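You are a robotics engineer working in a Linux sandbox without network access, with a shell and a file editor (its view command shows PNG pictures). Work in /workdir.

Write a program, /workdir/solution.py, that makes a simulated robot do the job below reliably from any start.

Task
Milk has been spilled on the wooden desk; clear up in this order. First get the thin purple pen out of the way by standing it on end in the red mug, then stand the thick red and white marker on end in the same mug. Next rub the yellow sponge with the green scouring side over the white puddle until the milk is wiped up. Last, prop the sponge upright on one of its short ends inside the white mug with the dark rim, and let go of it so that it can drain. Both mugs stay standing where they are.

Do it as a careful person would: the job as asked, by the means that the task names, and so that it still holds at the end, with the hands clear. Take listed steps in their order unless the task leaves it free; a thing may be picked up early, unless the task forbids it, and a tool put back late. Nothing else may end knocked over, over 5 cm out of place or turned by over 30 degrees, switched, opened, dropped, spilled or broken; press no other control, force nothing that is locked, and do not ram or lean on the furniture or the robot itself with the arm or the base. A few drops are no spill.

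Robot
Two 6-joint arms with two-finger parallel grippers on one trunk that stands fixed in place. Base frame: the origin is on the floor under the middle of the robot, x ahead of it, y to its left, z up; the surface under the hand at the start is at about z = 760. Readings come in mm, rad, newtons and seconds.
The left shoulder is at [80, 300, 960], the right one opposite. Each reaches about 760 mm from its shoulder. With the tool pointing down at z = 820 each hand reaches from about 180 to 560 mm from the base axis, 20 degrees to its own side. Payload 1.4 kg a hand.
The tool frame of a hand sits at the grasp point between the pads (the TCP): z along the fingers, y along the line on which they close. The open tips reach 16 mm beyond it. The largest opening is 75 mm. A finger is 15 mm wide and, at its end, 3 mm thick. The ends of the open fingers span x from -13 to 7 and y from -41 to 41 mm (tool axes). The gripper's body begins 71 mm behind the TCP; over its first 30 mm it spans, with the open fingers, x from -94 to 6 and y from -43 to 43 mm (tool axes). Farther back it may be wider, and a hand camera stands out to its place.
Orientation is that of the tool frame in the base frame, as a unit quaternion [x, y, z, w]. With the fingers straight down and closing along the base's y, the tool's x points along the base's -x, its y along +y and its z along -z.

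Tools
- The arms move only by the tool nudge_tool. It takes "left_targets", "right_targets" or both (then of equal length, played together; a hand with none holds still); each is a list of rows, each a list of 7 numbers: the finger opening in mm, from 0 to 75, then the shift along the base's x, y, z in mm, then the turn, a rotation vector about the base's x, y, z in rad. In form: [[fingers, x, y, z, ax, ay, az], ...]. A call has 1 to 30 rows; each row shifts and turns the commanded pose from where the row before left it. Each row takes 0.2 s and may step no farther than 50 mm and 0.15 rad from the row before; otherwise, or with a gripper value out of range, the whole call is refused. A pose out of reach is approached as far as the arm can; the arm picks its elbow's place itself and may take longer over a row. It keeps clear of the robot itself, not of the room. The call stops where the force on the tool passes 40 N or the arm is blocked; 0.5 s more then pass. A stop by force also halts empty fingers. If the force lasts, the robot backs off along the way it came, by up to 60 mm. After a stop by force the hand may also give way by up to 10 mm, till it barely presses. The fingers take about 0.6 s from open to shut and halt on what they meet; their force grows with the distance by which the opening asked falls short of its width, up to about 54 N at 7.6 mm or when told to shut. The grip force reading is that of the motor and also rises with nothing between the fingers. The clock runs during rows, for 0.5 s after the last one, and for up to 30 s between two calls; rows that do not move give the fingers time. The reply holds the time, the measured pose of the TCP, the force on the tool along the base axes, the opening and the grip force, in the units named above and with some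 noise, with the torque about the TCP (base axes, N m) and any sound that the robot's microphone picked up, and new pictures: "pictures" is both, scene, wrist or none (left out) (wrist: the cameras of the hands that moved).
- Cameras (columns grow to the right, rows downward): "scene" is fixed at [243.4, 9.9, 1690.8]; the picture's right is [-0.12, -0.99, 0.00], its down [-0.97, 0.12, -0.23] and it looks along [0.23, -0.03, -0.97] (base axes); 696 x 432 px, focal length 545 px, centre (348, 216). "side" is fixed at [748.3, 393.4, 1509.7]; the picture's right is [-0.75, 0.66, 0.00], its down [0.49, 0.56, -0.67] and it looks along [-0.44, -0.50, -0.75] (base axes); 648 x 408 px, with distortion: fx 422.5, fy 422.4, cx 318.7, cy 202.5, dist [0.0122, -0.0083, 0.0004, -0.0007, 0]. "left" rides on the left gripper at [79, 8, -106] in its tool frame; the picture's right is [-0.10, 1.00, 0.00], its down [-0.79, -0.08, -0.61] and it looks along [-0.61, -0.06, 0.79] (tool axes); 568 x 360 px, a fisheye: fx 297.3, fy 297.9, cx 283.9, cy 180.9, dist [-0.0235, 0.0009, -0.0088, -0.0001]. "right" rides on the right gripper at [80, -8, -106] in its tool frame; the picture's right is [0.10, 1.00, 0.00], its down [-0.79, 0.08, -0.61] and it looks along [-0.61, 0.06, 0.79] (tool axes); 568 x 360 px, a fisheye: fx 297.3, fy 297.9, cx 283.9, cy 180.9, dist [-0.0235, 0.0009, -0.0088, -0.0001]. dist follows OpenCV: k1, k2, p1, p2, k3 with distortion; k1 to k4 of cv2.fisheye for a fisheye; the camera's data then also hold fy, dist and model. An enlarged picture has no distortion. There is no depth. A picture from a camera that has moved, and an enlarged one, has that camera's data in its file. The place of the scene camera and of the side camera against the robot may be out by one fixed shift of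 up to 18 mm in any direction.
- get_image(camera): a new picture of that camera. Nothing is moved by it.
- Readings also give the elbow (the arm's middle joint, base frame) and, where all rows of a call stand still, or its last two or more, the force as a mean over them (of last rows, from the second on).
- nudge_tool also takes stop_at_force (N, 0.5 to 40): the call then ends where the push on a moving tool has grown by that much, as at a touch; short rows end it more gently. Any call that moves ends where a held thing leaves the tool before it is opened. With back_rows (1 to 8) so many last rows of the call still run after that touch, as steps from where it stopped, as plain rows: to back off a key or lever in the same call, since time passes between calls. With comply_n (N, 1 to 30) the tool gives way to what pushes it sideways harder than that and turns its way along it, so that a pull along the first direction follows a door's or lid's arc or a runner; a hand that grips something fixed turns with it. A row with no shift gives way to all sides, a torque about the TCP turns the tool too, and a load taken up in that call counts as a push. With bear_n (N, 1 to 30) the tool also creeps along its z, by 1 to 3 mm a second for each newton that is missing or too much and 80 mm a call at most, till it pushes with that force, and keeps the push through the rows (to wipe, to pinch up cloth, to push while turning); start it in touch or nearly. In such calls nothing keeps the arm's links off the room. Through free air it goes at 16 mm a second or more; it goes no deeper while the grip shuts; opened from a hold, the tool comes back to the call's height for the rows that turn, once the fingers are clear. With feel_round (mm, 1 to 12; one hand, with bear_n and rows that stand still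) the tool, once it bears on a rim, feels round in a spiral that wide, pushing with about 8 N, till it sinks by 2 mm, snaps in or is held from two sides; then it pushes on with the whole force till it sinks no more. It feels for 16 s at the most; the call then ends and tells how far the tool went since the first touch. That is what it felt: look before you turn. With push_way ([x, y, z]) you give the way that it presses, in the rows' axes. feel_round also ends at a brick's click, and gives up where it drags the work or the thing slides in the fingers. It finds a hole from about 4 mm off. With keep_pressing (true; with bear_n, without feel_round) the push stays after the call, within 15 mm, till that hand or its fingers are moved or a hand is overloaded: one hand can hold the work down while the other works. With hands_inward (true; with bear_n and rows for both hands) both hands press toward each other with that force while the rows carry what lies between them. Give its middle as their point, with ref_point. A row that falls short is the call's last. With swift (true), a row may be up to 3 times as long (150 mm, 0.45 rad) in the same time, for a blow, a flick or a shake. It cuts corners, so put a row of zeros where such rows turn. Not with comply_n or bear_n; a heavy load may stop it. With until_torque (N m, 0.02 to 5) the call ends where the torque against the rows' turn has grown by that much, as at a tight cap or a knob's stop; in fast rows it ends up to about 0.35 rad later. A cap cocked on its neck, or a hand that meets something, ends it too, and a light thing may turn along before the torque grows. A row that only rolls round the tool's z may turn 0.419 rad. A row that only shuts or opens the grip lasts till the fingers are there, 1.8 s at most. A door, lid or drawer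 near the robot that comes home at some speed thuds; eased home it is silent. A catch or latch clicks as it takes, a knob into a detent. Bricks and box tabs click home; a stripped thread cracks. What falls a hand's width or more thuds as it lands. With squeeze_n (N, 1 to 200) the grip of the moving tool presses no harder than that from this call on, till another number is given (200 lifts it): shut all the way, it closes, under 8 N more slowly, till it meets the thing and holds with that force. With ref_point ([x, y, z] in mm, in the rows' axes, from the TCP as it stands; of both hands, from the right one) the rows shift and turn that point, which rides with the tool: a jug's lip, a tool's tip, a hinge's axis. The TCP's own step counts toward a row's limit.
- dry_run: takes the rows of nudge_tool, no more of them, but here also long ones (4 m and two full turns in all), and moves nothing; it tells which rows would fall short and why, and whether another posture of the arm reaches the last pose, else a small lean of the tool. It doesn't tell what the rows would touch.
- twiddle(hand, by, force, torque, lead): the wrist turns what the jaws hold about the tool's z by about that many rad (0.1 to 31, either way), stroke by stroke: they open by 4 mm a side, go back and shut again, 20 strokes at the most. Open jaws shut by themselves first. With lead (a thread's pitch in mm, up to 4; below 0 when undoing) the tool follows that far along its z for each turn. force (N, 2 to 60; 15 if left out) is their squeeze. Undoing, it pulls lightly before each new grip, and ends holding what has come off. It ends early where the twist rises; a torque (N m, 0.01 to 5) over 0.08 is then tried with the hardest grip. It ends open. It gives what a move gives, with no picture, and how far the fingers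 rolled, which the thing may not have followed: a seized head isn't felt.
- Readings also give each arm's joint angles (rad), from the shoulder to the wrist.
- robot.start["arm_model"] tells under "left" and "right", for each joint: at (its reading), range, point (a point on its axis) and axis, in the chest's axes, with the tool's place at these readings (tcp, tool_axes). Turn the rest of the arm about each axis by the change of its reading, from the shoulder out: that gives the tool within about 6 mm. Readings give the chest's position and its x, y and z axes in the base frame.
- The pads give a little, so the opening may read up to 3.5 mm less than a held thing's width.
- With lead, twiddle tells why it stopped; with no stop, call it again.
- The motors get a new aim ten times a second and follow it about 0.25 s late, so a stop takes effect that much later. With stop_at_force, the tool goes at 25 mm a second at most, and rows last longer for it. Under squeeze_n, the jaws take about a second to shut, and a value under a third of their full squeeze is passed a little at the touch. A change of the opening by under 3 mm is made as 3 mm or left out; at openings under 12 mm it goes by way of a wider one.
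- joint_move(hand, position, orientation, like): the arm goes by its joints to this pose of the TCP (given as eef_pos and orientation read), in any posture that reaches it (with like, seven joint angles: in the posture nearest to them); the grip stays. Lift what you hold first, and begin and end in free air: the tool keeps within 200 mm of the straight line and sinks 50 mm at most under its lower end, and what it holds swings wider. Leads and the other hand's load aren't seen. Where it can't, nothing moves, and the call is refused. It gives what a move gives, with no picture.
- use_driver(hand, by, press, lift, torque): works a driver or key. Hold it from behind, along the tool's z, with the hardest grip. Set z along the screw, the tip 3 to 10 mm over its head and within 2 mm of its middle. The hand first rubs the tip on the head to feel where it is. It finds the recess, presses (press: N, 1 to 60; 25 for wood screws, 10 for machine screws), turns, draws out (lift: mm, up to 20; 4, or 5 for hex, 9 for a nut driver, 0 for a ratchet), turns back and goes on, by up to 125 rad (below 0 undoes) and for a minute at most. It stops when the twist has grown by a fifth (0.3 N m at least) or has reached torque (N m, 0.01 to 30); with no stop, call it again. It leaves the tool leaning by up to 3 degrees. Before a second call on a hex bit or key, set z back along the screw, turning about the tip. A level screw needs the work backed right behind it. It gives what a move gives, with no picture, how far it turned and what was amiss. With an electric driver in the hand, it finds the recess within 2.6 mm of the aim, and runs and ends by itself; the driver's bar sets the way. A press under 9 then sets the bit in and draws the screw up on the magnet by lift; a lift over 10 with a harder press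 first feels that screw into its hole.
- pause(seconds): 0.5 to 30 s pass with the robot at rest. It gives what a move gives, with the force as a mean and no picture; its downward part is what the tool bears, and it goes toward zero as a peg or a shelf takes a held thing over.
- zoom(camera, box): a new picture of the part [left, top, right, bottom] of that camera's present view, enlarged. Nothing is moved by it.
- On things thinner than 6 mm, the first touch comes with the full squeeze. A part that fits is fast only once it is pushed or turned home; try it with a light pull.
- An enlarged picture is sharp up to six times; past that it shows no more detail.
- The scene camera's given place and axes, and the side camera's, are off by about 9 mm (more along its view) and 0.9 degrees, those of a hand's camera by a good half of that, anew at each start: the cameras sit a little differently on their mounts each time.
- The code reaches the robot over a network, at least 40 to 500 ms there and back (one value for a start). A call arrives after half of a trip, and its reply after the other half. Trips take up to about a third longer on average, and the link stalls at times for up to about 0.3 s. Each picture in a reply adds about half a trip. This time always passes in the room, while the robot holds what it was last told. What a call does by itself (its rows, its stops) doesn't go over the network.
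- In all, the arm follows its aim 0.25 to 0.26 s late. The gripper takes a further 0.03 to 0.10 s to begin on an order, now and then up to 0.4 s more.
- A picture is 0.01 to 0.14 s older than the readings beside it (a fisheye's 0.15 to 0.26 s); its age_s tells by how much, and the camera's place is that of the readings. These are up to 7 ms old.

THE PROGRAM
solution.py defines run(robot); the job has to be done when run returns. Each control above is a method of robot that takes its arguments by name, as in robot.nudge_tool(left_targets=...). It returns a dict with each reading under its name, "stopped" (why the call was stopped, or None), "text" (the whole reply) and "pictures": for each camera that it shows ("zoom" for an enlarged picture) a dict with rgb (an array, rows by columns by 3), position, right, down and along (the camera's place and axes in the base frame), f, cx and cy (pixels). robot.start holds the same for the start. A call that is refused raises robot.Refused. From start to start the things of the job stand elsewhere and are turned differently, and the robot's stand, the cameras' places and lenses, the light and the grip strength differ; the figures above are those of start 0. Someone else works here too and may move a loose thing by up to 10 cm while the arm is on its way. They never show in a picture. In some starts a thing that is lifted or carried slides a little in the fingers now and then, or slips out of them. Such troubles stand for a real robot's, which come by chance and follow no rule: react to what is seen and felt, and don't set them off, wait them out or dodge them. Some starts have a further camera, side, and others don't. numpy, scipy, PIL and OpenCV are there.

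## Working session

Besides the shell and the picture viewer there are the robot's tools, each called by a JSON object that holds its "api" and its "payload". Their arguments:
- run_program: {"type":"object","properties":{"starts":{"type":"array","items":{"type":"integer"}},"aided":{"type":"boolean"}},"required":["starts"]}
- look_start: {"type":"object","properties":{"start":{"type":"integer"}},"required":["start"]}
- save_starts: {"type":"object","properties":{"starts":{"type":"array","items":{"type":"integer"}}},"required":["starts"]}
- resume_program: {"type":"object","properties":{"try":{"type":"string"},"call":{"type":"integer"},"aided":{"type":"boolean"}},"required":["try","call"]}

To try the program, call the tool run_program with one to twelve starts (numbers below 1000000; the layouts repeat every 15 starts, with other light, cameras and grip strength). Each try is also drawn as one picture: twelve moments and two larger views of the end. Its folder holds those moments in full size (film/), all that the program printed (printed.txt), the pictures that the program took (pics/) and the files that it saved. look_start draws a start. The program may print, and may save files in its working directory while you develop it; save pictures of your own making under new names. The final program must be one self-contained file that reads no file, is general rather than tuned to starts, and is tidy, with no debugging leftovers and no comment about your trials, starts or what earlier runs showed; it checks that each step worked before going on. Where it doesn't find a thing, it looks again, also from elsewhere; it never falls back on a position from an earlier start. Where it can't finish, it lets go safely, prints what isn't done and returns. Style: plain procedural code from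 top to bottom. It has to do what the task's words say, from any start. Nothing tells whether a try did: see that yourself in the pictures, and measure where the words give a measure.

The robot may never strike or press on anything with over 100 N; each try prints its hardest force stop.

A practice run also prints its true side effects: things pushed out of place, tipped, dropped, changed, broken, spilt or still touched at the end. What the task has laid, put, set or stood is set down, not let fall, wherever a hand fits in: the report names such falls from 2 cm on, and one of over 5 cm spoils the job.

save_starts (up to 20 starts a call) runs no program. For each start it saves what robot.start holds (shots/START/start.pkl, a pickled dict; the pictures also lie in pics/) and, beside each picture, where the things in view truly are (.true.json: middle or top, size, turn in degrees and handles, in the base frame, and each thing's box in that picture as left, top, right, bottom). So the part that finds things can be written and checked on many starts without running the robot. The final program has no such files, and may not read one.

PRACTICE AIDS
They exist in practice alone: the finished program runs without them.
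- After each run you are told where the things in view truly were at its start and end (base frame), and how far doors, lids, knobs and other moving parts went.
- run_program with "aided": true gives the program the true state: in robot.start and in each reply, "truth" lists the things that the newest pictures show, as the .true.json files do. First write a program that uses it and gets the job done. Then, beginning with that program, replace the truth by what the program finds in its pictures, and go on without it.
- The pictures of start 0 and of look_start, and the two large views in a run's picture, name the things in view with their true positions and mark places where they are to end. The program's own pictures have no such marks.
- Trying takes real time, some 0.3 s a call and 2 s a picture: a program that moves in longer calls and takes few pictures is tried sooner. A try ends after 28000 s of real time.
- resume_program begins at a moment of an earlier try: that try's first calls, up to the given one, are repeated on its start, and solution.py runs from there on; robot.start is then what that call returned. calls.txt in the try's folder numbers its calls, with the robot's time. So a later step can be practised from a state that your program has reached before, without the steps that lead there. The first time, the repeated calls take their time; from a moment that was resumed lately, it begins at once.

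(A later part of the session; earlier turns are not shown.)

View /workdir/tmp/sheet0.png

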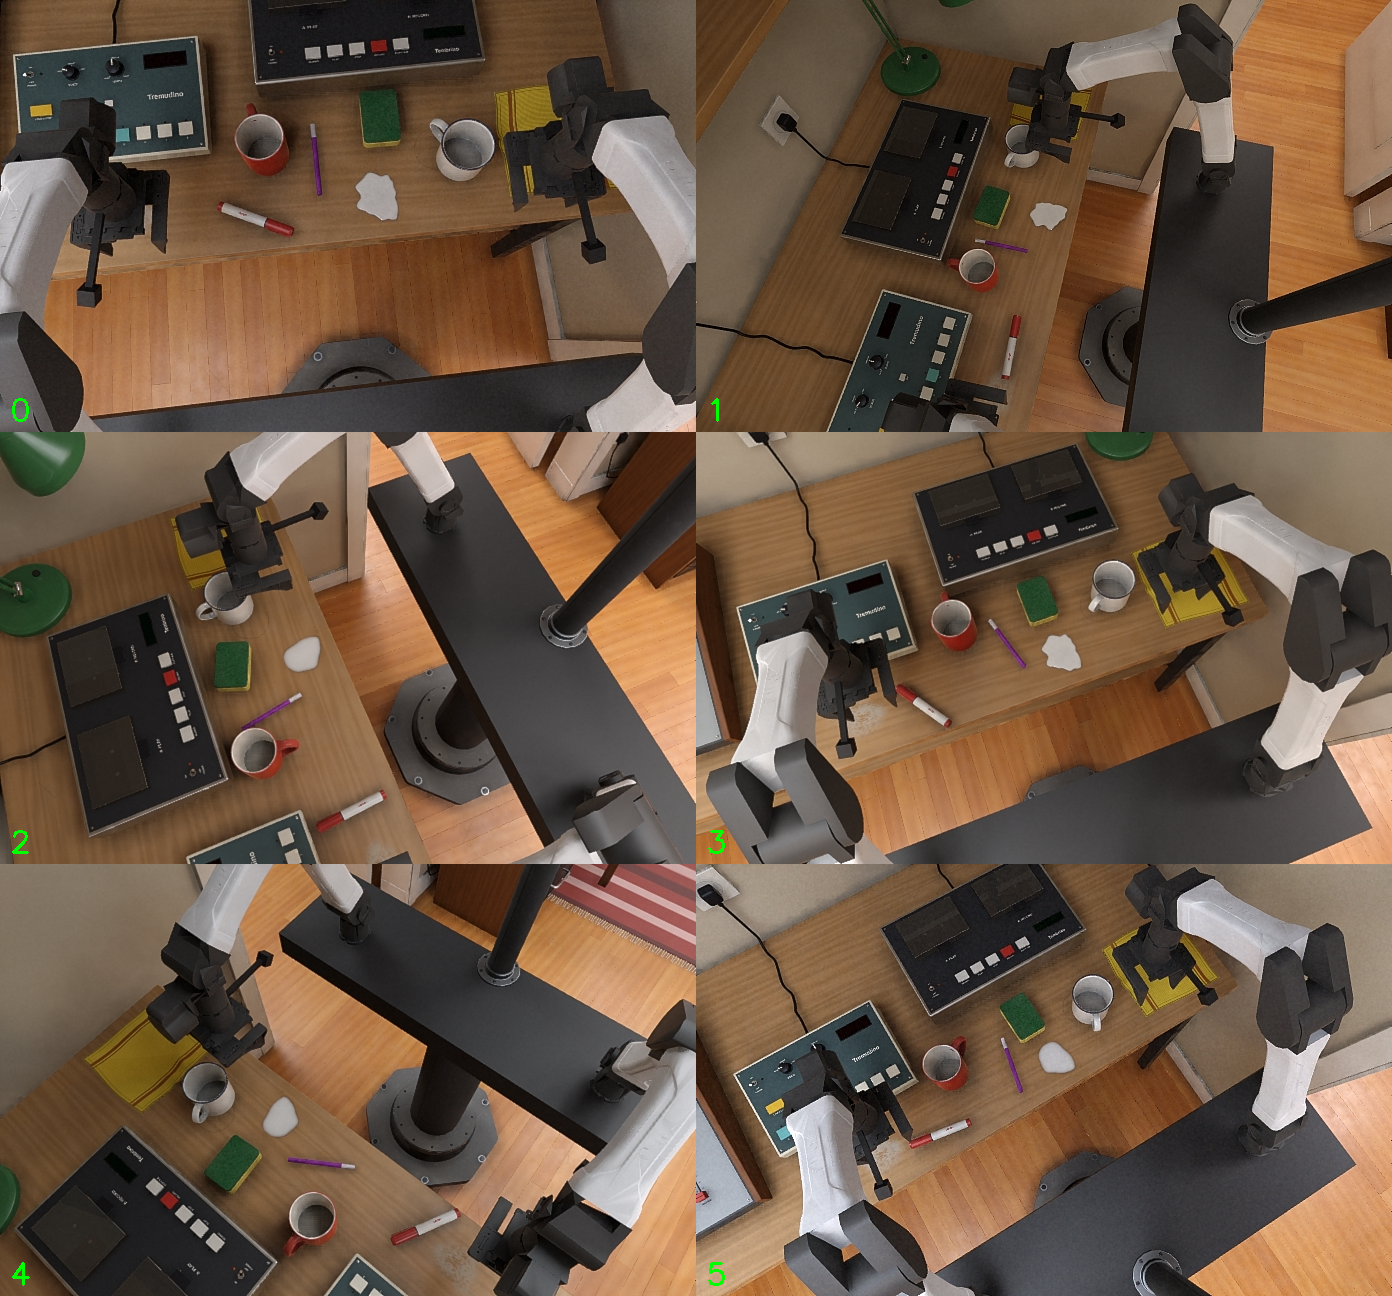

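View /workdir/tmp/sheet1.png

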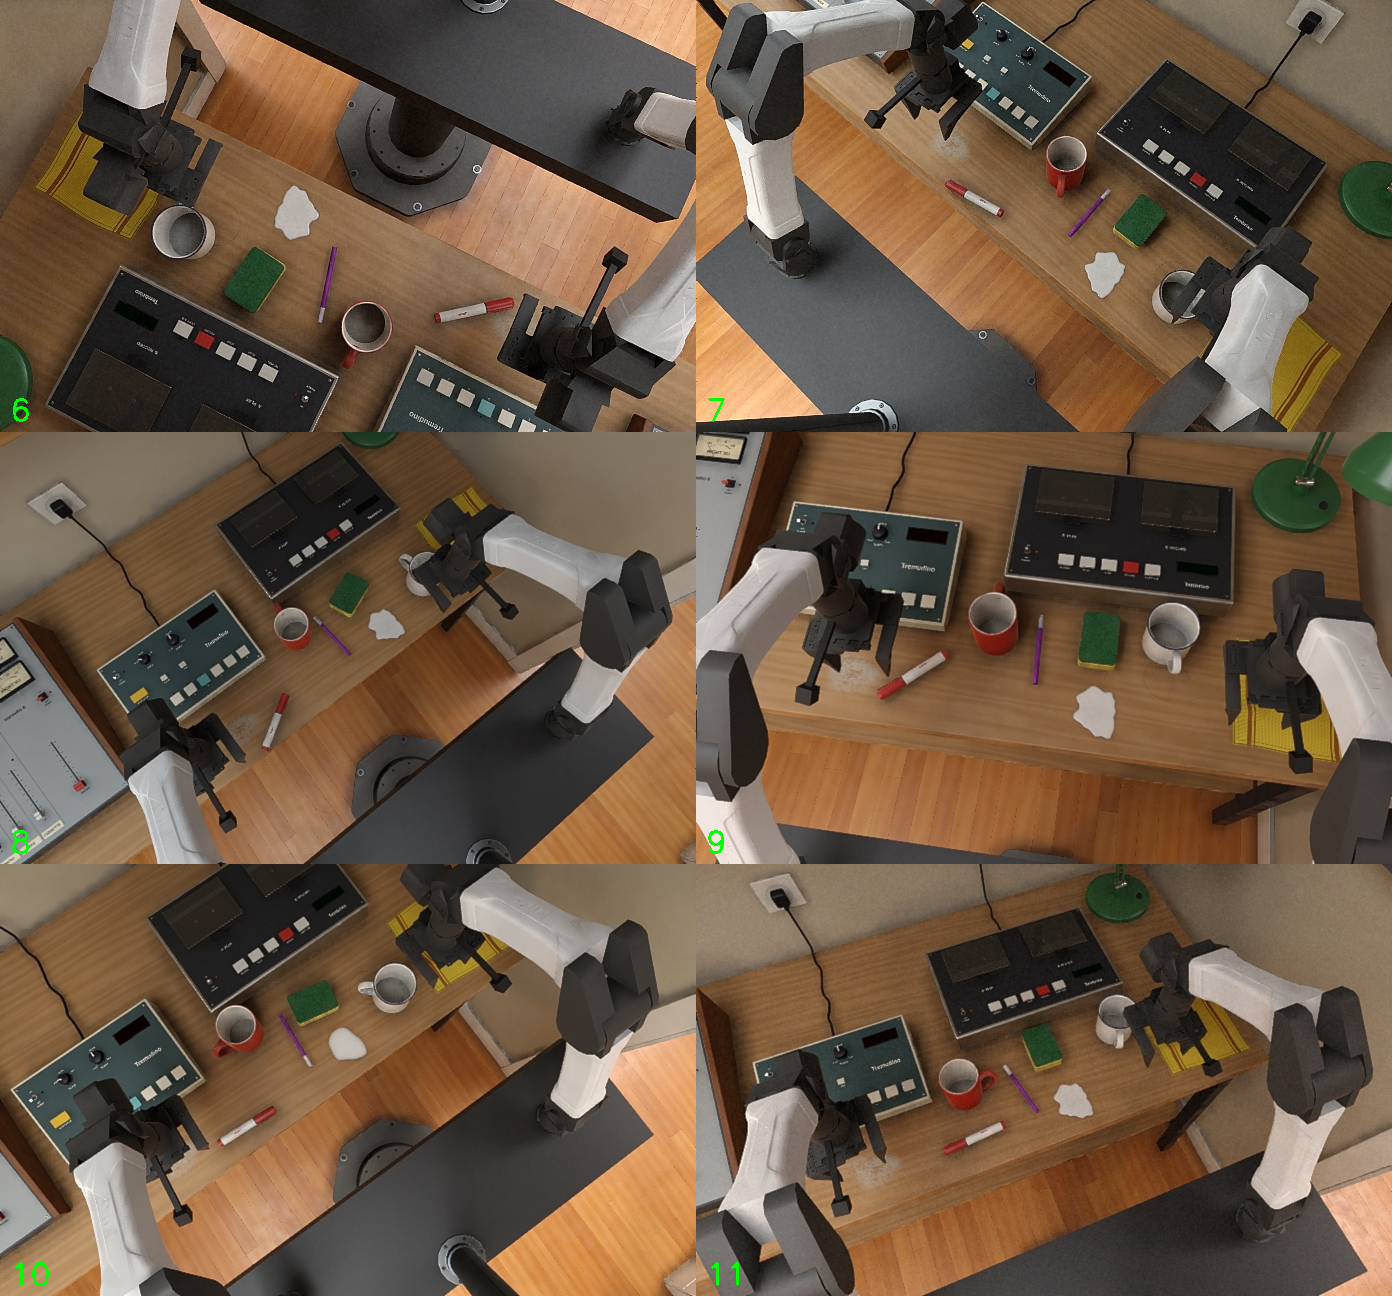

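View /workdir/tmp/sheet2.png

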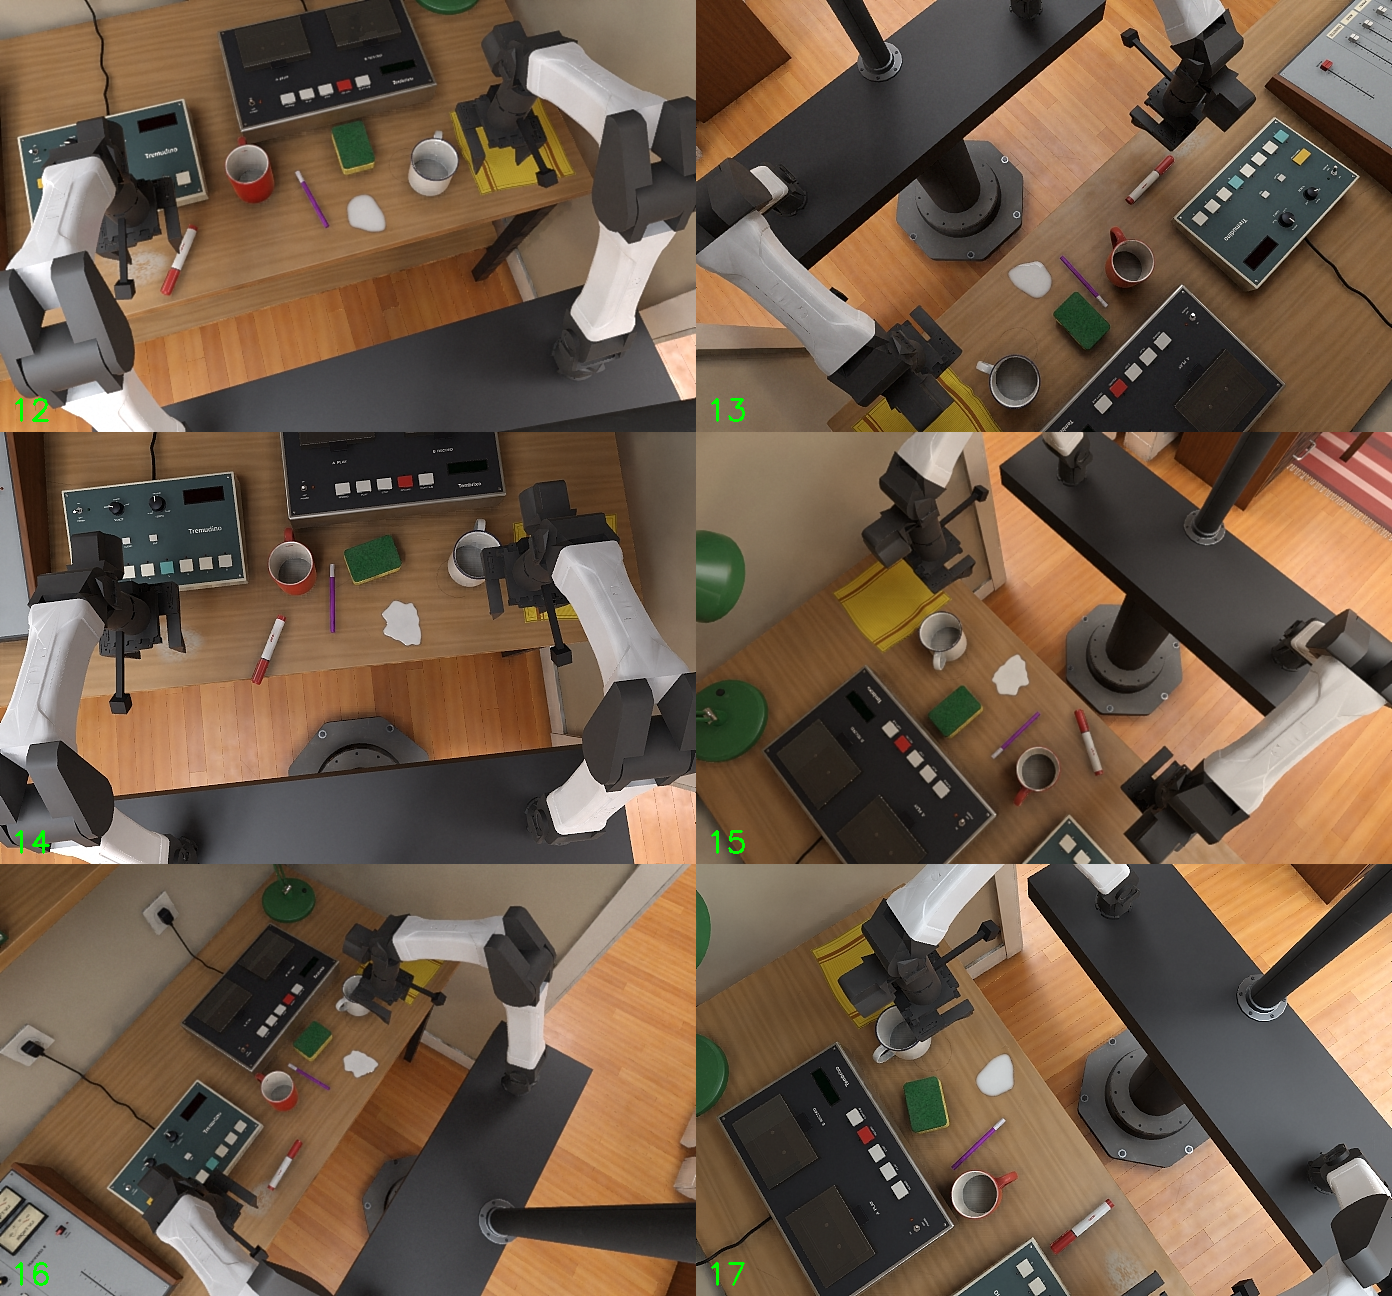

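```bash
cd /workdir; cat > tmp/camlib.py <<'E'
import numpy as np, cv2
def project(p, P):
    P=np.atleast_2d(np.asarray(P,float))-np.asarray(p['position'])
    x,y,z=P@np.asarray(p['right']),P@np.asarray(p['down']),P@np.asarray(p['along'])
    fx=p['f'];fy=p.get('fy',fx)
    if p.get('model')=='fisheye':
        r=np.hypot(x,y)+1e-9; t=np.arctan2(r,z); k=p['dist']
        td=t*(1+k[0]*t**2+k[1]*t**4+k[2]*t**6+k[3]*t**8)
        u,v=td*x/r,td*y/r
    else:
        u,v=x/z,y/z
        if p.get('model')=='radial':
            k=p['dist'];r2=u*u+v*v;s=1+k[0]*r2+k[1]*r2**2+k[4]*r2**3
            u,v=u*s+2*k[2]*u*v+k[3]*(r2+2*u*u),v*s+k[2]*(r2+2*v*v)+2*k[3]*u*v
    return np.stack([p['cx']+fx*u,p['cy']+fy*v],1)
E
cat > tmp/ov.py <<'E'
import pickle, numpy as np, cv2, json,sys
sys.path.insert(0,'tmp')
from camlib import *
ims=[]
for s in (0,3,5):
    d=pickle.load(open(f'shots/{s}/start.pkl','rb'))
    seen={}
    for c in ('scene','left','right','side'):
        t=json.load(open(f'shots/{s}/pics/000_{c}.true.json'))
        for th in t['things']: seen.setdefault(th['name'],th)
    row=[]
    for c in ('left','right'):
        p=d['pictures'][c]; im=cv2.resize(p['rgb'][:,:,::-1],None,fx=1.5,fy=1.5,interpolation=cv2.INTER_CUBIC)
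        for n,th in seen.items():
            pts=th.get('corners') or [th['centre']]
            if n in('pen','marker pen'):
                a=np.radians(th['yaw']);u=np.array([np.cos(a),np.sin(a),0])*th['size'][0]/2
                pts=[th['centre']+u,th['centre']-u]
            for q in project(p,pts): cv2.circle(im,tuple(int(v) for v in q*1.5),2,(0,255,0),-1)
        row.append(im)
    ims.append(np.hstack(row))
cv2.imwrite('tmp/ov.png',np.vstack(ims))
E
python3 tmp/ov.py
```

```text
(no output)
```

View /workdir/tmp/ov.png

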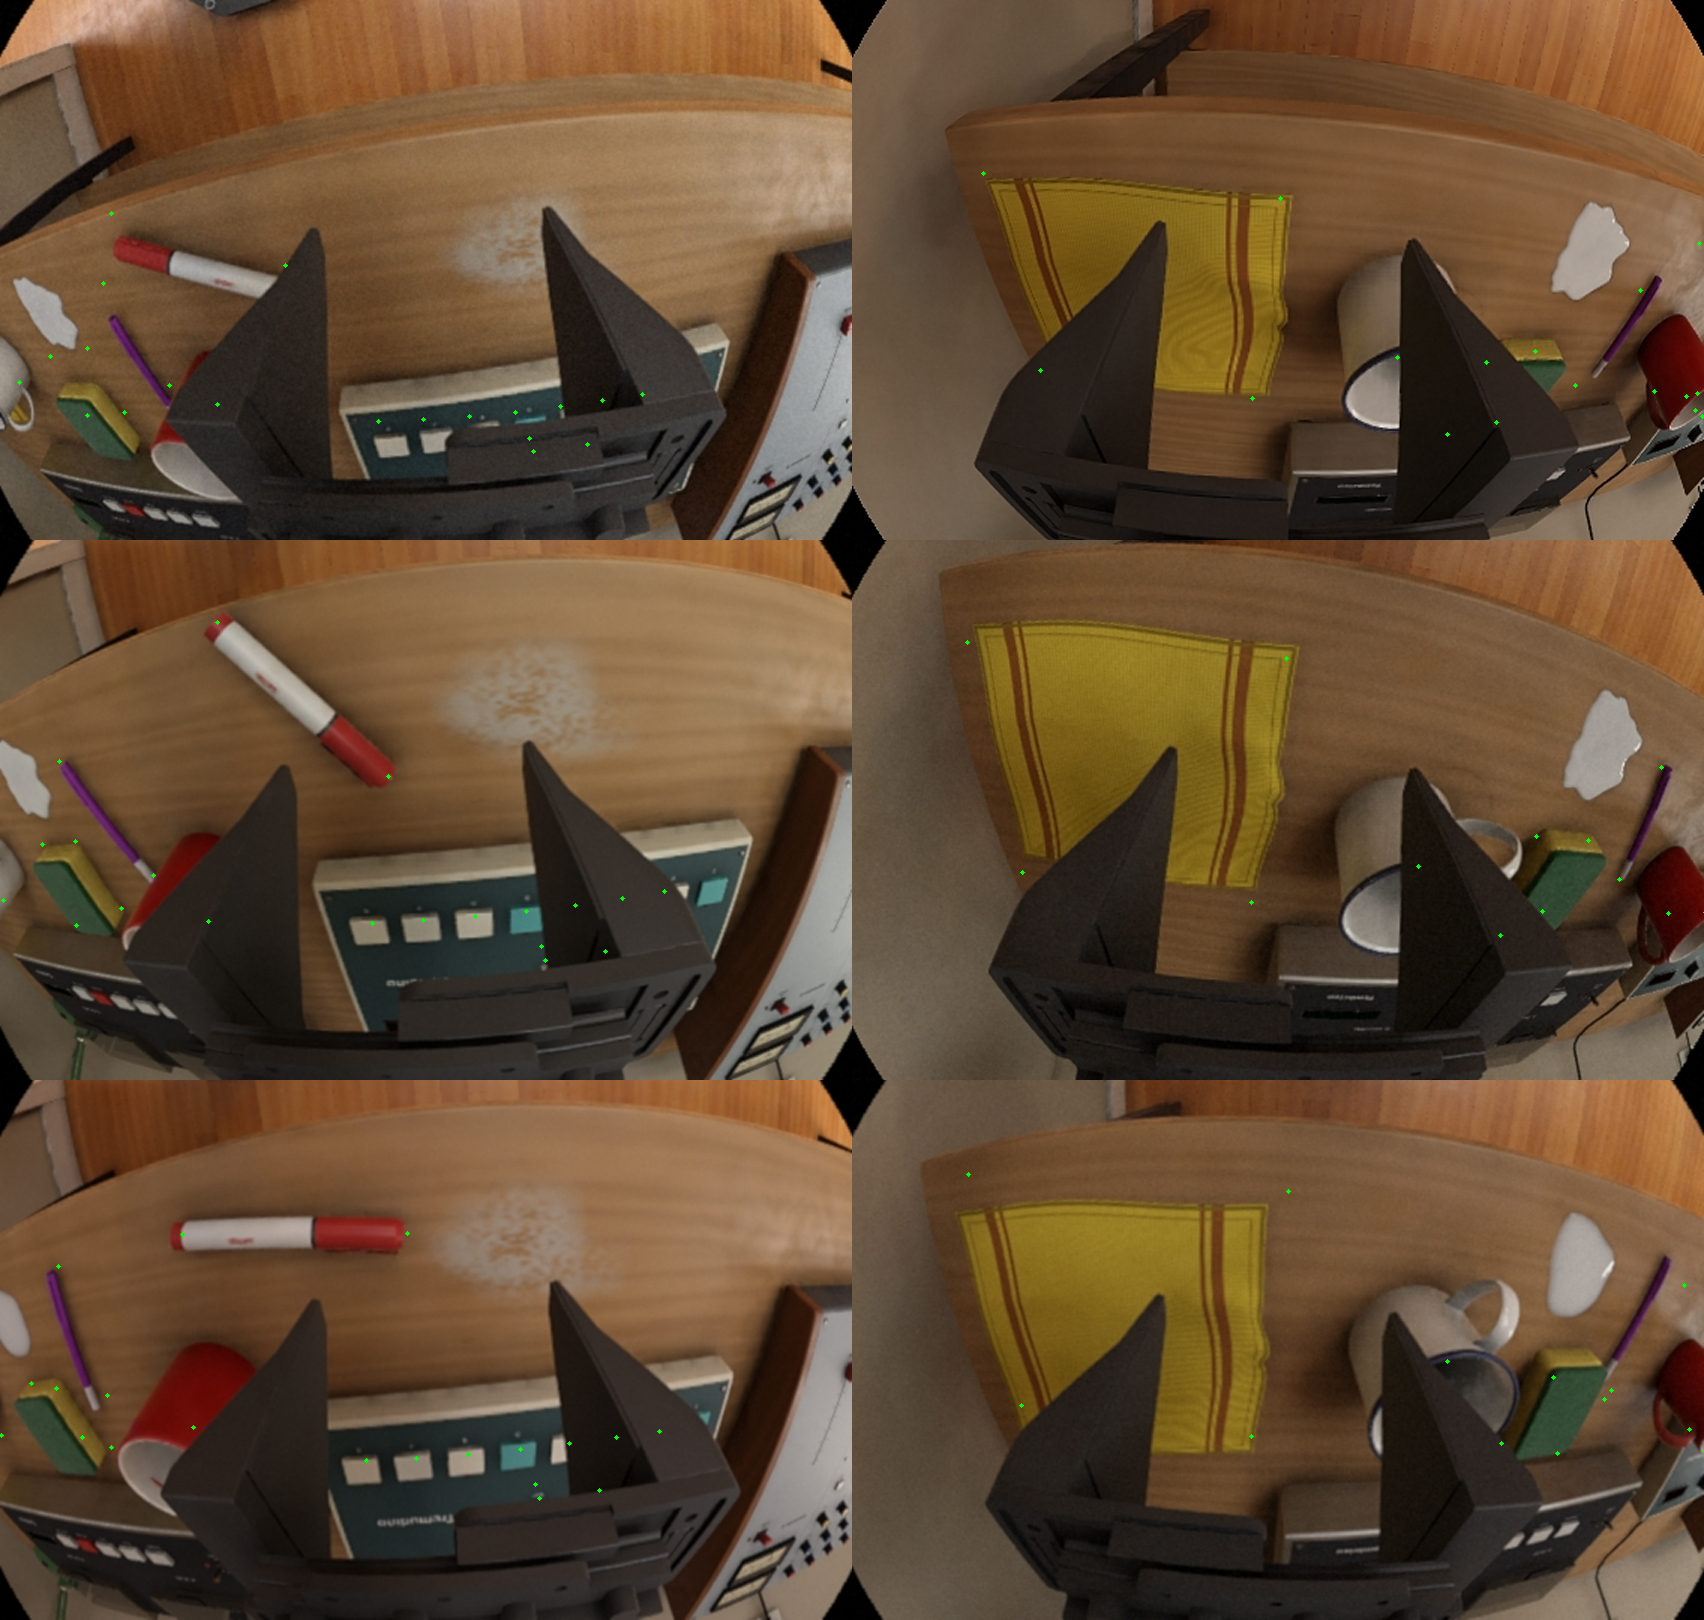

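```bash
cd /workdir; cat > tmp/kin0.py <<'E'
import pickle, numpy as np
from scipy.spatial.transform import Rotation as Rot
np.set_printoptions(precision=2,suppress=True,linewidth=150)
def fk(m,q):
    R=np.eye(3);t=np.zeros(3);pts=[]
    for p,a,q0,qq in zip(m['point'],m['axis'],m['at'],q):
        a=np.array(a);p=np.array(p)
        pts.append((R@p+t,R@a))
        if not a.any(): continue
        Ri=Rot.from_rotvec(a/np.linalg.norm(a)*(qq-q0)).as_matrix()
        t=R@(p-Ri@p)+t;R=R@Ri
    return R@np.array(m['tcp'])+t,R@np.array(m['tool_axes']).T,pts
for s in (0,6):
  d=pickle.load(open(f'shots/{s}/start.pkl','rb'))
  for h in ('left','right'):
    m=d['arm_model'][h]
    p,R,pts=fk(m,[0,0,0,np.pi/2,np.pi/2,np.pi/2,0])
    print(h,p,R.round(4).tolist())
    for a in pts: print('   ',a[0],a[1])
E
python3 tmp/kin0.py
cat > solution.py <<'E'
import numpy as np, pickle, time
from scipy.spatial.transform import Rotation as Rot
def run(robot):
    def show(tag, r):
        print(tag, r['time'], r['stopped'], r['left_eef_pos'], r['left_orientation'], r['left_contact_force'], r['left_opening'], r['left_grip_force'], r['left_joint angles'])
    t0=time.time()
    r=robot.zoom(camera='side', box=[330,180,560,408]); print(r['text']); print({k:v for k,v in r['pictures']['zoom'].items() if k!='rgb'}, r['pictures']['zoom']['rgb'].shape)
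    r=robot.zoom(camera='side', box=[130,0,290,170])
    r=robot.zoom(camera='scene', box=[200,80,510,250])
    r=robot.zoom(camera='left', box=[150,80,420,260]); print({k:v for k,v in r['pictures']['zoom'].items() if k!='rgb'}, r['pictures']['zoom']['rgb'].shape)
    print('wall',time.time()-t0)
    r=robot.nudge_tool(left_targets=[[75,0,0,25,0,0,0]]*4); show('up100',r); print(r['text'])
    for i in range(3):
        r=robot.nudge_tool(left_targets=[[75,0,0,0,0,0,0]]*2); show('still',r)
    for i in range(4):
        r=robot.nudge_tool(left_targets=[[75,2,0,0,0,0,0]]); show('x+2',r)
    for i in range(4):
        r=robot.nudge_tool(left_targets=[[75,0,0,-2,0,0,0]]); show('z-2',r)
    for i in range(4):
        r=robot.nudge_tool(left_targets=[[75,0,-2,0,0,0,0]]); show('y-2',r)
    for i in range(4):
        r=robot.nudge_tool(left_targets=[[75,0,0,0,0.02,0,0]]); show('ax+.02',r)
    r=robot.nudge_tool(left_targets=[[75,0,0,0,-0.08,0,0]]); show('ax-.08',r)
    r=robot.nudge_tool(left_targets=[[75,0,-30,0,0,0,0]]*5,pictures='wrist'); show('y-150',r)
    for o in (50,25,0):
        r=robot.nudge_tool(left_targets=[[o,0,0,0,0,0,0]]*3,pictures='wrist'); show('open%d'%o,r)
    r=robot.dry_run(left_targets=[[0,300,0,0,0,0,0],[0,0,0,0,0,0,3]]); print(r['text']); print([k for k in r])
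    print('wall',time.time()-t0)
E
```

```text
left [281.08 300.05  83.72] [[-1.0, -0.0001, -0.0], [-0.0001, 1.0, 0.0], [0.0, 0.0, -1.0]]
    [ 60.  300.  -40.9] [ 0.  0. -1.]
    [ 80.   300.02   0.  ] [-0.  1.  0.]
    [ 80.   300.02   0.  ] [0. 0. 0.]
    [ 79.97 300.02 263.99] [-0.  1.  0.]
    [325.02 300.   323.95] [-0.  1. -0.]
    [364.55 300.04 249.99] [ 1.  0. -0.]
    [325.02 300.05 214.65] [ 0. -0.  1.]
right [ 280.97 -300.     83.7 ] [[-1.0, -0.0001, -0.0001], [-0.0001, 1.0, -0.0], [0.0001, -0.0, -1.0]]
    [  60.  -300.   -40.9] [0. 0. 1.]
    [  80.   -299.99    0.  ] [0. 1. 0.]
    [  80.   -299.99    0.  ] [0. 0. 0.]
    [  80.04 -300.02  264.04] [ 0.  1. -0.]
    [ 324.98 -299.97  324.02] [ 0.  1. -0.]
    [ 364.5  -300.05  249.94] [-1.  0.  0.]
    [ 325.02 -299.97  214.72] [-0. -0. -1.]
left [280.98 300.01  83.73] [[-1.0, 0.0001, 0.0001], [0.0, 1.0, -0.0001], [-0.0001, 0.0, -1.0]]
    [ 60.  300.  -40.9] [ 0.  0. -1.]
    [ 80.   299.98   0.  ] [0. 1. 0.]
    [ 80.   299.98   0.  ] [0. 0. 0.]
    [ 79.94 299.99 264.04] [ 0.  1. -0.]
    [324.96 299.94 324.04] [ 0.  1. -0.]
    [364.45 300.02 250.07] [ 1. -0.  0.]
    [325.03 300.04 214.73] [-0.  0.  1.]
right [ 281.05 -299.97   83.66] [[-1.0, -0.0002, 0.0], [-0.0002, 1.0, 0.0], [0.0, 0.0, -1.0]]
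    [  60.  -300.   -40.9] [0. 0. 1.]
    [  80.   -299.98    0.  ] [-0.  1.  0.]
    [  80.   -299.98    0.  ] [0. 0. 0.]
    [  79.99 -299.94  264.04] [-0.  1. -0.]
    [ 324.97 -299.97  323.98] [-0.  1. -0.]
    [ 364.5  -300.02  249.99] [-1. -0.  0.]
    [ 325.01 -299.99  214.68] [ 0.  0. -1.]
```

{"api": "run_program", "payload": {"starts": [0], "aided": true}}

```text
start 0: the program ran to its end; ended at 25 s after 30 calls; force stops 0; side effects: sponge was laid on the spill, not wiped over it; picture: runs/002_start0/film.png
truly, at the start (base frame, mm): pen middle [545.0, 30.0, 765.0], turned 0.0 degrees; mug middle [579.0, 118.0, 807.0], turned 12.0 degrees; marker pen middle [448.0, 143.0, 769.0], turned -116.0 degrees; sponge middle [603.0, -89.0, 776.0]; enamel mug middle [529.0, -210.0, 800.0], turned 41.0 degrees; dust cloth middle [537.0, -396.0, 761.0], its own corners [[433.0, -496.0, 761.0], [631.0, -500.0, 762.0], [635.0, -302.0, 762.0], [441.0, -297.0, 762.0]], 100% lying open; step six button middle [613.0, 316.0, 800.0], slid to -0.0 (shut 0.0, open 3.0); step seven button middle [613.0, 280.0, 800.0], slid to -0.0 (shut 0.0, open 3.0); step five button middle [613.0, 352.0, 800.0], slid to -0.0 (shut 0.0, open 3.0); step eight button middle [613.0, 244.0, 800.0], slid to -0.0 (shut 0.0, open 3.0); step four button middle [613.0, 388.0, 800.0], slid to -0.0 (shut 0.0, open 3.0); step three button middle [613.0, 424.0, 800.0], slid to -0.0 (shut 0.0, open 3.0); step two button middle [613.0, 460.0, 800.0], slid to -0.0 (shut 0.0, open 3.0); tap tempo button middle [669.0, 370.0, 808.0], slid to -0.0 (shut 0.0, open 3.0); pattern clear button middle [669.0, 420.0, 808.0], slid to -0.0 (shut 0.0, open 3.0); drum machine middle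 [675.0, 370.0, 790.0], turned -90.0 degrees
truly, at the end (base frame, mm): pen middle [545.0, 30.0, 765.0], turned 0.0 degrees; mug middle [579.0, 118.0, 807.0], turned 12.0 degrees; marker pen middle [448.0, 143.0, 769.0], turned -116.0 degrees; sponge middle [603.0, -89.0, 776.0]; enamel mug middle [529.0, -210.0, 800.0], turned 41.0 degrees; dust cloth middle [537.0, -396.0, 761.0], its own corners [[433.0, -496.0, 761.0], [631.0, -500.0, 762.0], [635.0, -302.0, 762.0], [441.0, -297.0, 762.0]], 100% lying open; step eight button middle [613.0, 244.0, 800.0], slid to -0.0 (shut 0.0, open 3.0); step seven button middle [613.0, 280.0, 800.0], slid to -0.0 (shut 0.0, open 3.0); step six button middle [613.0, 316.0, 800.0], slid to -0.0 (shut 0.0, open 3.0); step five button middle [613.0, 352.0, 800.0], slid to -0.0 (shut 0.0, open 3.0); cassette deck switch middle [721.0, 85.0, 833.0], turned to 0.0 degrees (shut 0.0, open 36.0); step four button middle [613.0, 388.0, 800.0], slid to -0.0 (shut 0.0, open 3.0); cassette copy button middle [715.0, -137.0, 824.0], slid to -0.0 (shut 0.0, open 3.0); cassette rewind button middle [715.0, 15.0, 824.0], slid to -0.0 (shut 0.0, open 3.0); tap tempo button middle [669.0, 370.0, 808.0], slid to -0.0 (shut 0.0, open 3.0); step three button middle [613.0, 424.0, 800.0], slid to -0.0 (shut 0.0, open 3.0)
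truly, parts that move: step six button slides from 0 (shut) to 3 (open) mm: -0 at the start, -0 to -0 on the way, -0 at the end; step seven button slides from 0 (shut) to 3 (open) mm: -0 at the start, -0 to -0 on the way, -0 at the end; step five button slides from 0 (shut) to 3 (open) mm: -0 at the start, -0 to -0 on the way, -0 at the end; step eight button slides from 0 (shut) to 3 (open) mm: -0 at the start, -0 to -0 on the way, -0 at the end; step four button slides from 0 (shut) to 3 (open) mm: -0 at the start, -0 to -0 on the way, -0 at the end; step three button slides from 0 (shut) to 3 (open) mm: -0 at the start, -0 to -0 on the way, -0 at the end; step two button slides from 0 (shut) to 3 (open) mm: -0 at the start, -0 to -0 on the way, -0 at the end; tap tempo button slides from 0 (shut) to 3 (open) mm: -0 at the start, -0 to -0 on the way, -0 at the end
, 1.239, 1.433, 1.578, -0.005]
z-2 10.0 None [406.1, 303.4, 984.4] [0.001, 1.0, 0.003, 0.008] [0.9, 1.0, 1.8] 75.1 0.0 [-0.005, 0.454, 0.0, 1.246, 1.428, 1.578, -0.007]
z-2 10.8 None [406.2, 303.0, 982.1] [0.001, 1.0, 0.003, 0.007] [1.0, 0.2, 0.9] 75.1 0.0 [-0.003, 0.454, 0.0, 1.255, 1.419, 1.578, -0.007]
z-2 11.6 None [406.3, 302.8, 980.0] [0.001, 1.0, 0.003, 0.007] [3.6, 1.0, 3.6] 75.1 0.1 [-0.003, 0.454, 0.0, 1.264, 1.41, 1.578, -0.005]
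y-2 12.4 None [406.0, 301.2, 979.2] [0.002, 1.0, 0.003, 0.006] [1.2, 0.5, 1.2] 75.1 0.1 [0.0, 0.454, 0.0, 1.265, 1.41, 1.578, -0.003]
y-2 13.2 None [406.1, 300.5, 979.3] [0.002, 1.0, 0.003, 0.006] [2.2, 0.3, 1.6] 75.1 0.0 [0.002, 0.456, 0.0, 1.265, 1.41, 1.578, -0.002]
y-2 14.1 None [405.6, 298.1, 979.4] [0.002, 1.0, 0.003, 0.005] [0.3, 0.5, 0.7] 75.1 0.2 [0.009, 0.454, 0.0, 1.265, 1.41, 1.578, 0.003]
y-2 14.9 None [406.3, 295.7, 979.2] [0.002, 1.0, 0.003, 0.006] [1.0, 1.2, 1.5] 75.1 0.1 [0.014, 0.454, 0.0, 1.267, 1.408, 1.578, 0.01]
ax+.02 15.7 None [405.9, 294.8, 979.0] [0.002, 1.0, 0.01, 0.006] [-2.3, -0.3, -0.3] 75.1 0.1 [0.023, 0.454, 0.0, 1.267, 1.408, 1.592, 0.016]
ax+.02 16.5 None [405.7, 294.5, 979.1] [0.0, 1.0, 0.02, 0.006] [-2.5, -0.5, -0.9] 75.1 0.1 [0.031, 0.454, 0.0, 1.267, 1.41, 1.611, 0.031]
ax+.02 17.3 None [405.8, 295.7, 979.2] [0.002, 1.0, 0.029, 0.006] [-4.7, -0.5, -1.8] 75.1 0.0 [0.037, 0.456, 0.0, 1.267, 1.41, 1.63, 0.033]
ax+.02 18.1 None [406.0, 295.4, 979.5] [0.003, 0.999, 0.039, 0.007] [-0.7, 0.2, 0.0] 75.1 0.2 [0.045, 0.454, 0.0, 1.267, 1.41, 1.649, 0.038]
ax-.08 18.9 None [405.7, 294.6, 979.1] [0.001, 1.0, 0.007, 0.005] [-0.9, -1.8, 0.2] 75.1 0.1 [0.021, 0.456, 0.0, 1.265, 1.41, 1.585, 0.019]
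y-150 20.5 None [408.5, 147.0, 975.0] [0.003, 1.0, 0.0, 0.013] [-10.1, 4.7, -4.3] 75.1 0.1 [0.375, 0.585, 0.0, 1.082, 1.449, 1.58, 0.372]
open50 22.0 None [408.9, 146.7, 974.8] [0.002, 1.0, 0.0, 0.014] [-4.6, 2.8, -2.6] 50.0 0.0 [0.377, 0.586, 0.0, 1.08, 1.449, 1.58, 0.37]
open25 23.4 None [410.3, 146.0, 975.2] [0.003, 1.0, -0.001, 0.016] [-6.0, 2.9, -2.9] 25.1 0.1 [0.377, 0.588, 0.0, 1.075, 1.449, 1.58, 0.37]
open0 24.9 None [410.5, 145.8, 975.4] [0.001, 1.0, -0.001, 0.016] [2.0, -0.7, 1.6] 0.0 41.7 [0.377, 0.59, 0.0, 1.073, 1.449, 1.581, 0.375]
left hand would fall short: row 1, 2 (row 1: joint 4 at its end (1 is at the shoulder); short by 277.0 mm and 0.0 rad; no clear posture reaches the last pose from here)
['stopped', 'text', 'left hand would fall short', 'truth', 'pictures']
wall 79.19264578819275
```

```bash
cd /workdir; ls -R runs | head -70; cut -c1-260 runs/002_start0/printed.txt; cat runs/002_start0/calls.txt | head -12
```

```text
runs:
002_start0

runs/002_start0:
calls.txt
film
film.png
pics
printed.txt
solution.py

runs/002_start0/film:
00_0s.png
01_0s.png
02_5s.png
03_5s.png
04_11s.png
05_11s.png
06_16s.png
07_16s.png
08_22s.png
09_22s.png
10_25s.png
11_25s.png

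runs/002_start0/pics:
000_left.json
000_left.png
000_right.json
000_right.png
000_scene.json
000_scene.png
000_side.json
000_side.png
001_zoom.json
001_zoom.png
002_zoom.json
002_zoom.png
003_zoom.json
003_zoom.png
004_zoom.json
004_zoom.png
029_left.json
029_left.png
030_left.json
030_left.png
032_left.json
032_left.png
033_left.json
033_left.png
1.80 times; it has an f, cx and cy of its own
{'position': array([ 748.3,  393.4, 1509.7]), 'right': array([-0.7528,  0.6583,  0.    ]), 'down': array([ 0.491 ,  0.5614, -0.6661]), 'along': array([-0.4385, -0.5014, -0.7458]), 'f': 762.5, 'cx': 96.4, 'cy': 40.6, 'age_s': 0.06} (411, 648, 3)
{'position': array([318.2, 309.8, 991.2]), 'right': array([0.0989, 0.995 , 0.0079]), 'down': array([ 0.7828, -0.0827,  0.6168]), 'along': array([ 0.6145, -0.0549, -0.787 ]), 'f': 551.5, 'cx': 281.1, 'cy': 308.3, 'age_s': 0.197} (568, 568, 3)
wall 7.065072774887085
up100 2.1 None [396.6, 303.4, 982.9] [0.001, 1.0, 0.004, -0.001] [-4.3, 0.4, -3.9] 75.1 0.2 [-0.005, 0.429, 0.0, 1.29, 1.424, 1.578, -0.007]
time: 2.1
left_eef_pos: [396.6, 303.4, 982.9]
left_orientation: [0.001, 1.0, 0.004, -0.001]
left_contact_force: [-4.3, 0.4, -3.9]
left_torque: [0.02, -0.08, 0.06]
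left_opening: 75.1
left_grip_force: 0.2
left_joint angles: [-0.005, 0.429, 0.0, 1.29, 1.424, 1.578, -0.007]
left_elbow: [189.8, 301.0, 1200.1]
right_eef_pos: [396.9, -303.1, 884.4]
right_orientation: [0.0, 1.0, -0.003, 0.0]
right_contact_force: [-0.7, -0.1, 0.6]
right_torque: [0.01, -0.01, 0.0]
right_opening: 75.1
right_grip_force: 0.0
right_joint angles: [-0.005, 0.468, 0.0, 1.628, 1.045, 1.576, -0.005]
right_elbow: [199.0, -301.0, 1196.0]
left joints allow a turn about the tool's z of: [2.094, -2.094]
chest position: [0.0, 0.3, 960.0]
chest axes: [[1.0, 0.0, 0.0], [0.0, 1.0, 0.0], [0.0, 0.0, 1.0]]
still 3.1 None [396.5, 303.4, 983.1] [0.001, 1.0, 0.004, -0.001] [-1.5, 1.1, -0.9] 75.1 0.1 [-0.005, 0.428, 0.0, 1.29, 1.424, 1.578, -0.007]
still 4.1 None [396.5, 303.4, 983.1] [0.001, 1.0, 0.004, -0.001] [-2.2, -0.4, -1.0] 75.1 0.0 [-0.005, 0.428, 0.0, 1.29, 1.424, 1.578, -0.007]
still 5.1 None [396.6, 303.4, 983.2] [0.001, 1.0, 0.004, 0.0] [-2.0, 0.4, -1.5] 75.1 0.1 [-0.005, 0.428, 0.0, 1.29, 1.424, 1.578, -0.007]
x+2 5.9 None [398.0, 303.6, 984.9] [0.001, 1.0, 0.003, 0.003] [-3.7, -0.1, -1.8] 75.1 0.1 [-0.005, 0.428, 0.0, 1.283, 1.426, 1.578, -0.007]
x+2 6.7 None [399.9, 303.6, 987.9] [0.001, 1.0, 0.003, 0.007] [-7.3, 0.4, -2.9] 75.1 0.0 [-0.005, 0.429, 0.0, 1.267, 1.431, 1.578, -0.007]
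x+2 7.6 None [402.6, 303.6, 986.7] [0.0, 1.0, 0.003, 0.007] [-6.0, -0.7, -2.8] 75.1 0.1 [-0.005, 0.442, 0.0, 1.255, 1.431, 1.578, -0.007]
x+2 8.4 None [405.5, 303.2, 985.8] [0.001, 1.0, 0.004, 0.006] [-6.4, -0.4, -3.8] 75.1 0.0 [-0.005, 0.454, 0.0, 1.239, 1.435, 1.578, -0.007]
z-2 9.2 None [405.9, 303.0, 985.7] [0.001, 1.0, 0.003, 0.007] [-1.9, 0.7, -0.3] 75.1 0.1 [-0.003, 0.454, 0.0, 1.239, 1.433, 1.578, -0.005]
z-2 10.0 None [406.1, 303.4, 984.4] [0.001, 1.0, 0.003, 0.008] [0.9, 1.0, 1.8] 75.1 0.0 [-0.005, 0.454, 0.0, 1.246, 1.428, 1.578, -0.007]
z-2 10.8 None [406.2, 303.0, 982.1] [0.001, 1.0, 0.003, 0.007] [1.0, 0.2, 0.9] 75.1 0.0 [-0.003, 0.454, 0.0, 1.255, 1.419, 1.578, -0.007]
z-2 11.6 None [406.3, 302.8, 980.0] [0.001, 1.0, 0.003, 0.007] [3.6, 1.0, 3.6] 75.1 0.1 [-0.003, 0.454, 0.0, 1.264, 1.41, 1.578, -0.005]
y-2 12.4 None [406.0, 301.2, 979.2] [0.002, 1.0, 0.003, 0.006] [1.2, 0.5, 1.2] 75.1 0.1 [0.0, 0.454, 0.0, 1.265, 1.41, 1.578, -0.003]
y-2 13.2 None [406.1, 300.5, 979.3] [0.002, 1.0, 0.003, 0.006] [2.2, 0.3, 1.6] 75.1 0.0 [0.002, 0.456, 0.0, 1.265, 1.41, 1.578, -0.002]
y-2 14.1 None [405.6, 298.1, 979.4] [0.002, 1.0, 0.003, 0.005] [0.3, 0.5, 0.7] 75.1 0.2 [0.009, 0.454, 0.0, 1.265, 1.41, 1.578, 0.003]
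y-2 14.9 None [406.3, 295.7, 979.2] [0.002, 1.0, 0.003, 0.006] [1.0, 1.2, 1.5] 75.1 0.1 [0.014, 0.454, 0.0, 1.267, 1.408, 1.578, 0.01]
ax+.02 15.7 None [405.9, 294.8, 979.0] [0.002, 1.0, 0.01, 0.006] [-2.3, -0.3, -0.3] 75.1 0.1 [0.023, 0.454, 0.0, 1.267, 1.408, 1.592, 0.016]
ax+.02 16.5 None [405.7, 294.5, 979.1] [0.0, 1.0, 0.02, 0.006] [-2.5, -0.5, -0.9] 75.1 0.1 [0.031, 0.454, 0.0, 1.267, 1.41, 1.611, 0.031]
ax+.02 17.3 None [405.8, 295.7, 979.2] [0.002, 1.0, 0.029, 0.006] [-4.7, -0.5, -1.8] 75.1 0.0 [0.037, 0.456, 0.0, 1.267, 1.41, 1.63, 0.033]
ax+.02 18.1 None [406.0, 295.4, 979.5] [0.003, 0.999, 0.039, 0.007] [-0.7, 0.2, 0.0] 75.1 0.2 [0.045, 0.454, 0.0, 1.267, 1.41, 1.649, 0.038]
ax-.08 18.9 None [405.7, 294.6, 979.1] [0.001, 1.0, 0.007, 0.005] [-0.9, -1.8, 0.2] 75.1 0.1 [0.021, 0.456, 0.0, 1.265, 1.41, 1.585, 0.019]
y-150 20.5 None [408.5, 147.0, 975.0] [0.003, 1.0, 0.0, 0.013] [-10.1, 4.7, -4.3] 75.1 0.1 [0.375, 0.585, 0.0, 1.082, 1.449, 1.58, 0.372]
open50 22.0 None [408.9, 146.7, 974.8] [0.002, 1.0, 0.0, 0.014] [-4.6, 2.8, -2.6] 50.0 0.0 [0.377, 0.586, 0.0, 1.08, 1.449, 1.58, 0.37]
open25 23.4 None [410.3, 146.0, 975.2] [0.003, 1.0, -0.001, 0.016] [-6.0, 2.9, -2.9] 25.1 0.1 [0.377, 0.588, 0.0, 1.075, 1.449, 1.58, 0.37]
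open0 24.9 None [410.5, 145.8, 975.4] [0.001, 1.0, -0.001, 0.016] [2.0, -0.7, 1.6] 0.0 41.7 [0.377, 0.59, 0.0, 1.073, 1.449, 1.581, 0.375]
left hand would fall short: row 1, 2 (row 1: joint 4 at its end (1 is at the shoulder); short by 277.0 mm and 0.0 rad; no clear posture reaches the last pose from here)
['stopped', 'text', 'left hand would fall short', 'truth', 'pictures']
wall 79.19264578819275
1 0.1 s zoom
2 0.2 s zoom
3 0.4 s zoom
4 0.6 s zoom
5 2.1 s nudge_tool
6 3.1 s nudge_tool
7 4.1 s nudge_tool
8 5.1 s nudge_tool
9 5.9 s nudge_tool
10 6.7 s nudge_tool
11 7.6 s nudge_tool
12 8.4 s nudge_tool
```

```bash
cd /workdir; cat > tmp/mont.py <<'E'
import sys,cv2,numpy as np
# mont.py out cols height files...
out,cols,H=sys.argv[1],int(sys.argv[2]),int(sys.argv[3]);fs=sys.argv[4:]
ims=[]
for f in fs:
    im=cv2.imread(f);s=H/im.shape[0];im=cv2.resize(im,None,fx=s,fy=s,interpolation=cv2.INTER_AREA if s<1 else cv2.INTER_CUBIC)[:H]
    cv2.putText(im,f.split('/')[-1][:-4],(4,H-6),0,.5,(0,255,0),1);ims.append(im)
W=max(i.shape[1] for i in ims)
ims=[np.pad(i,((0,H-i.shape[0]),(0,W-i.shape[1]),(0,0))) for i in ims]
while len(ims)%cols: ims.append(np.zeros_like(ims[0]))
cv2.imwrite(out,np.vstack([np.hstack(ims[i:i+cols]) for i in range(0,len(ims),cols)]))
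E
P=runs/002_start0/pics; python3 tmp/mont.py tmp/m.png 2 450 $P/00[1-4]_zoom.png $P/029_left.png $P/03?_left.png
```

```text
(no output)
```

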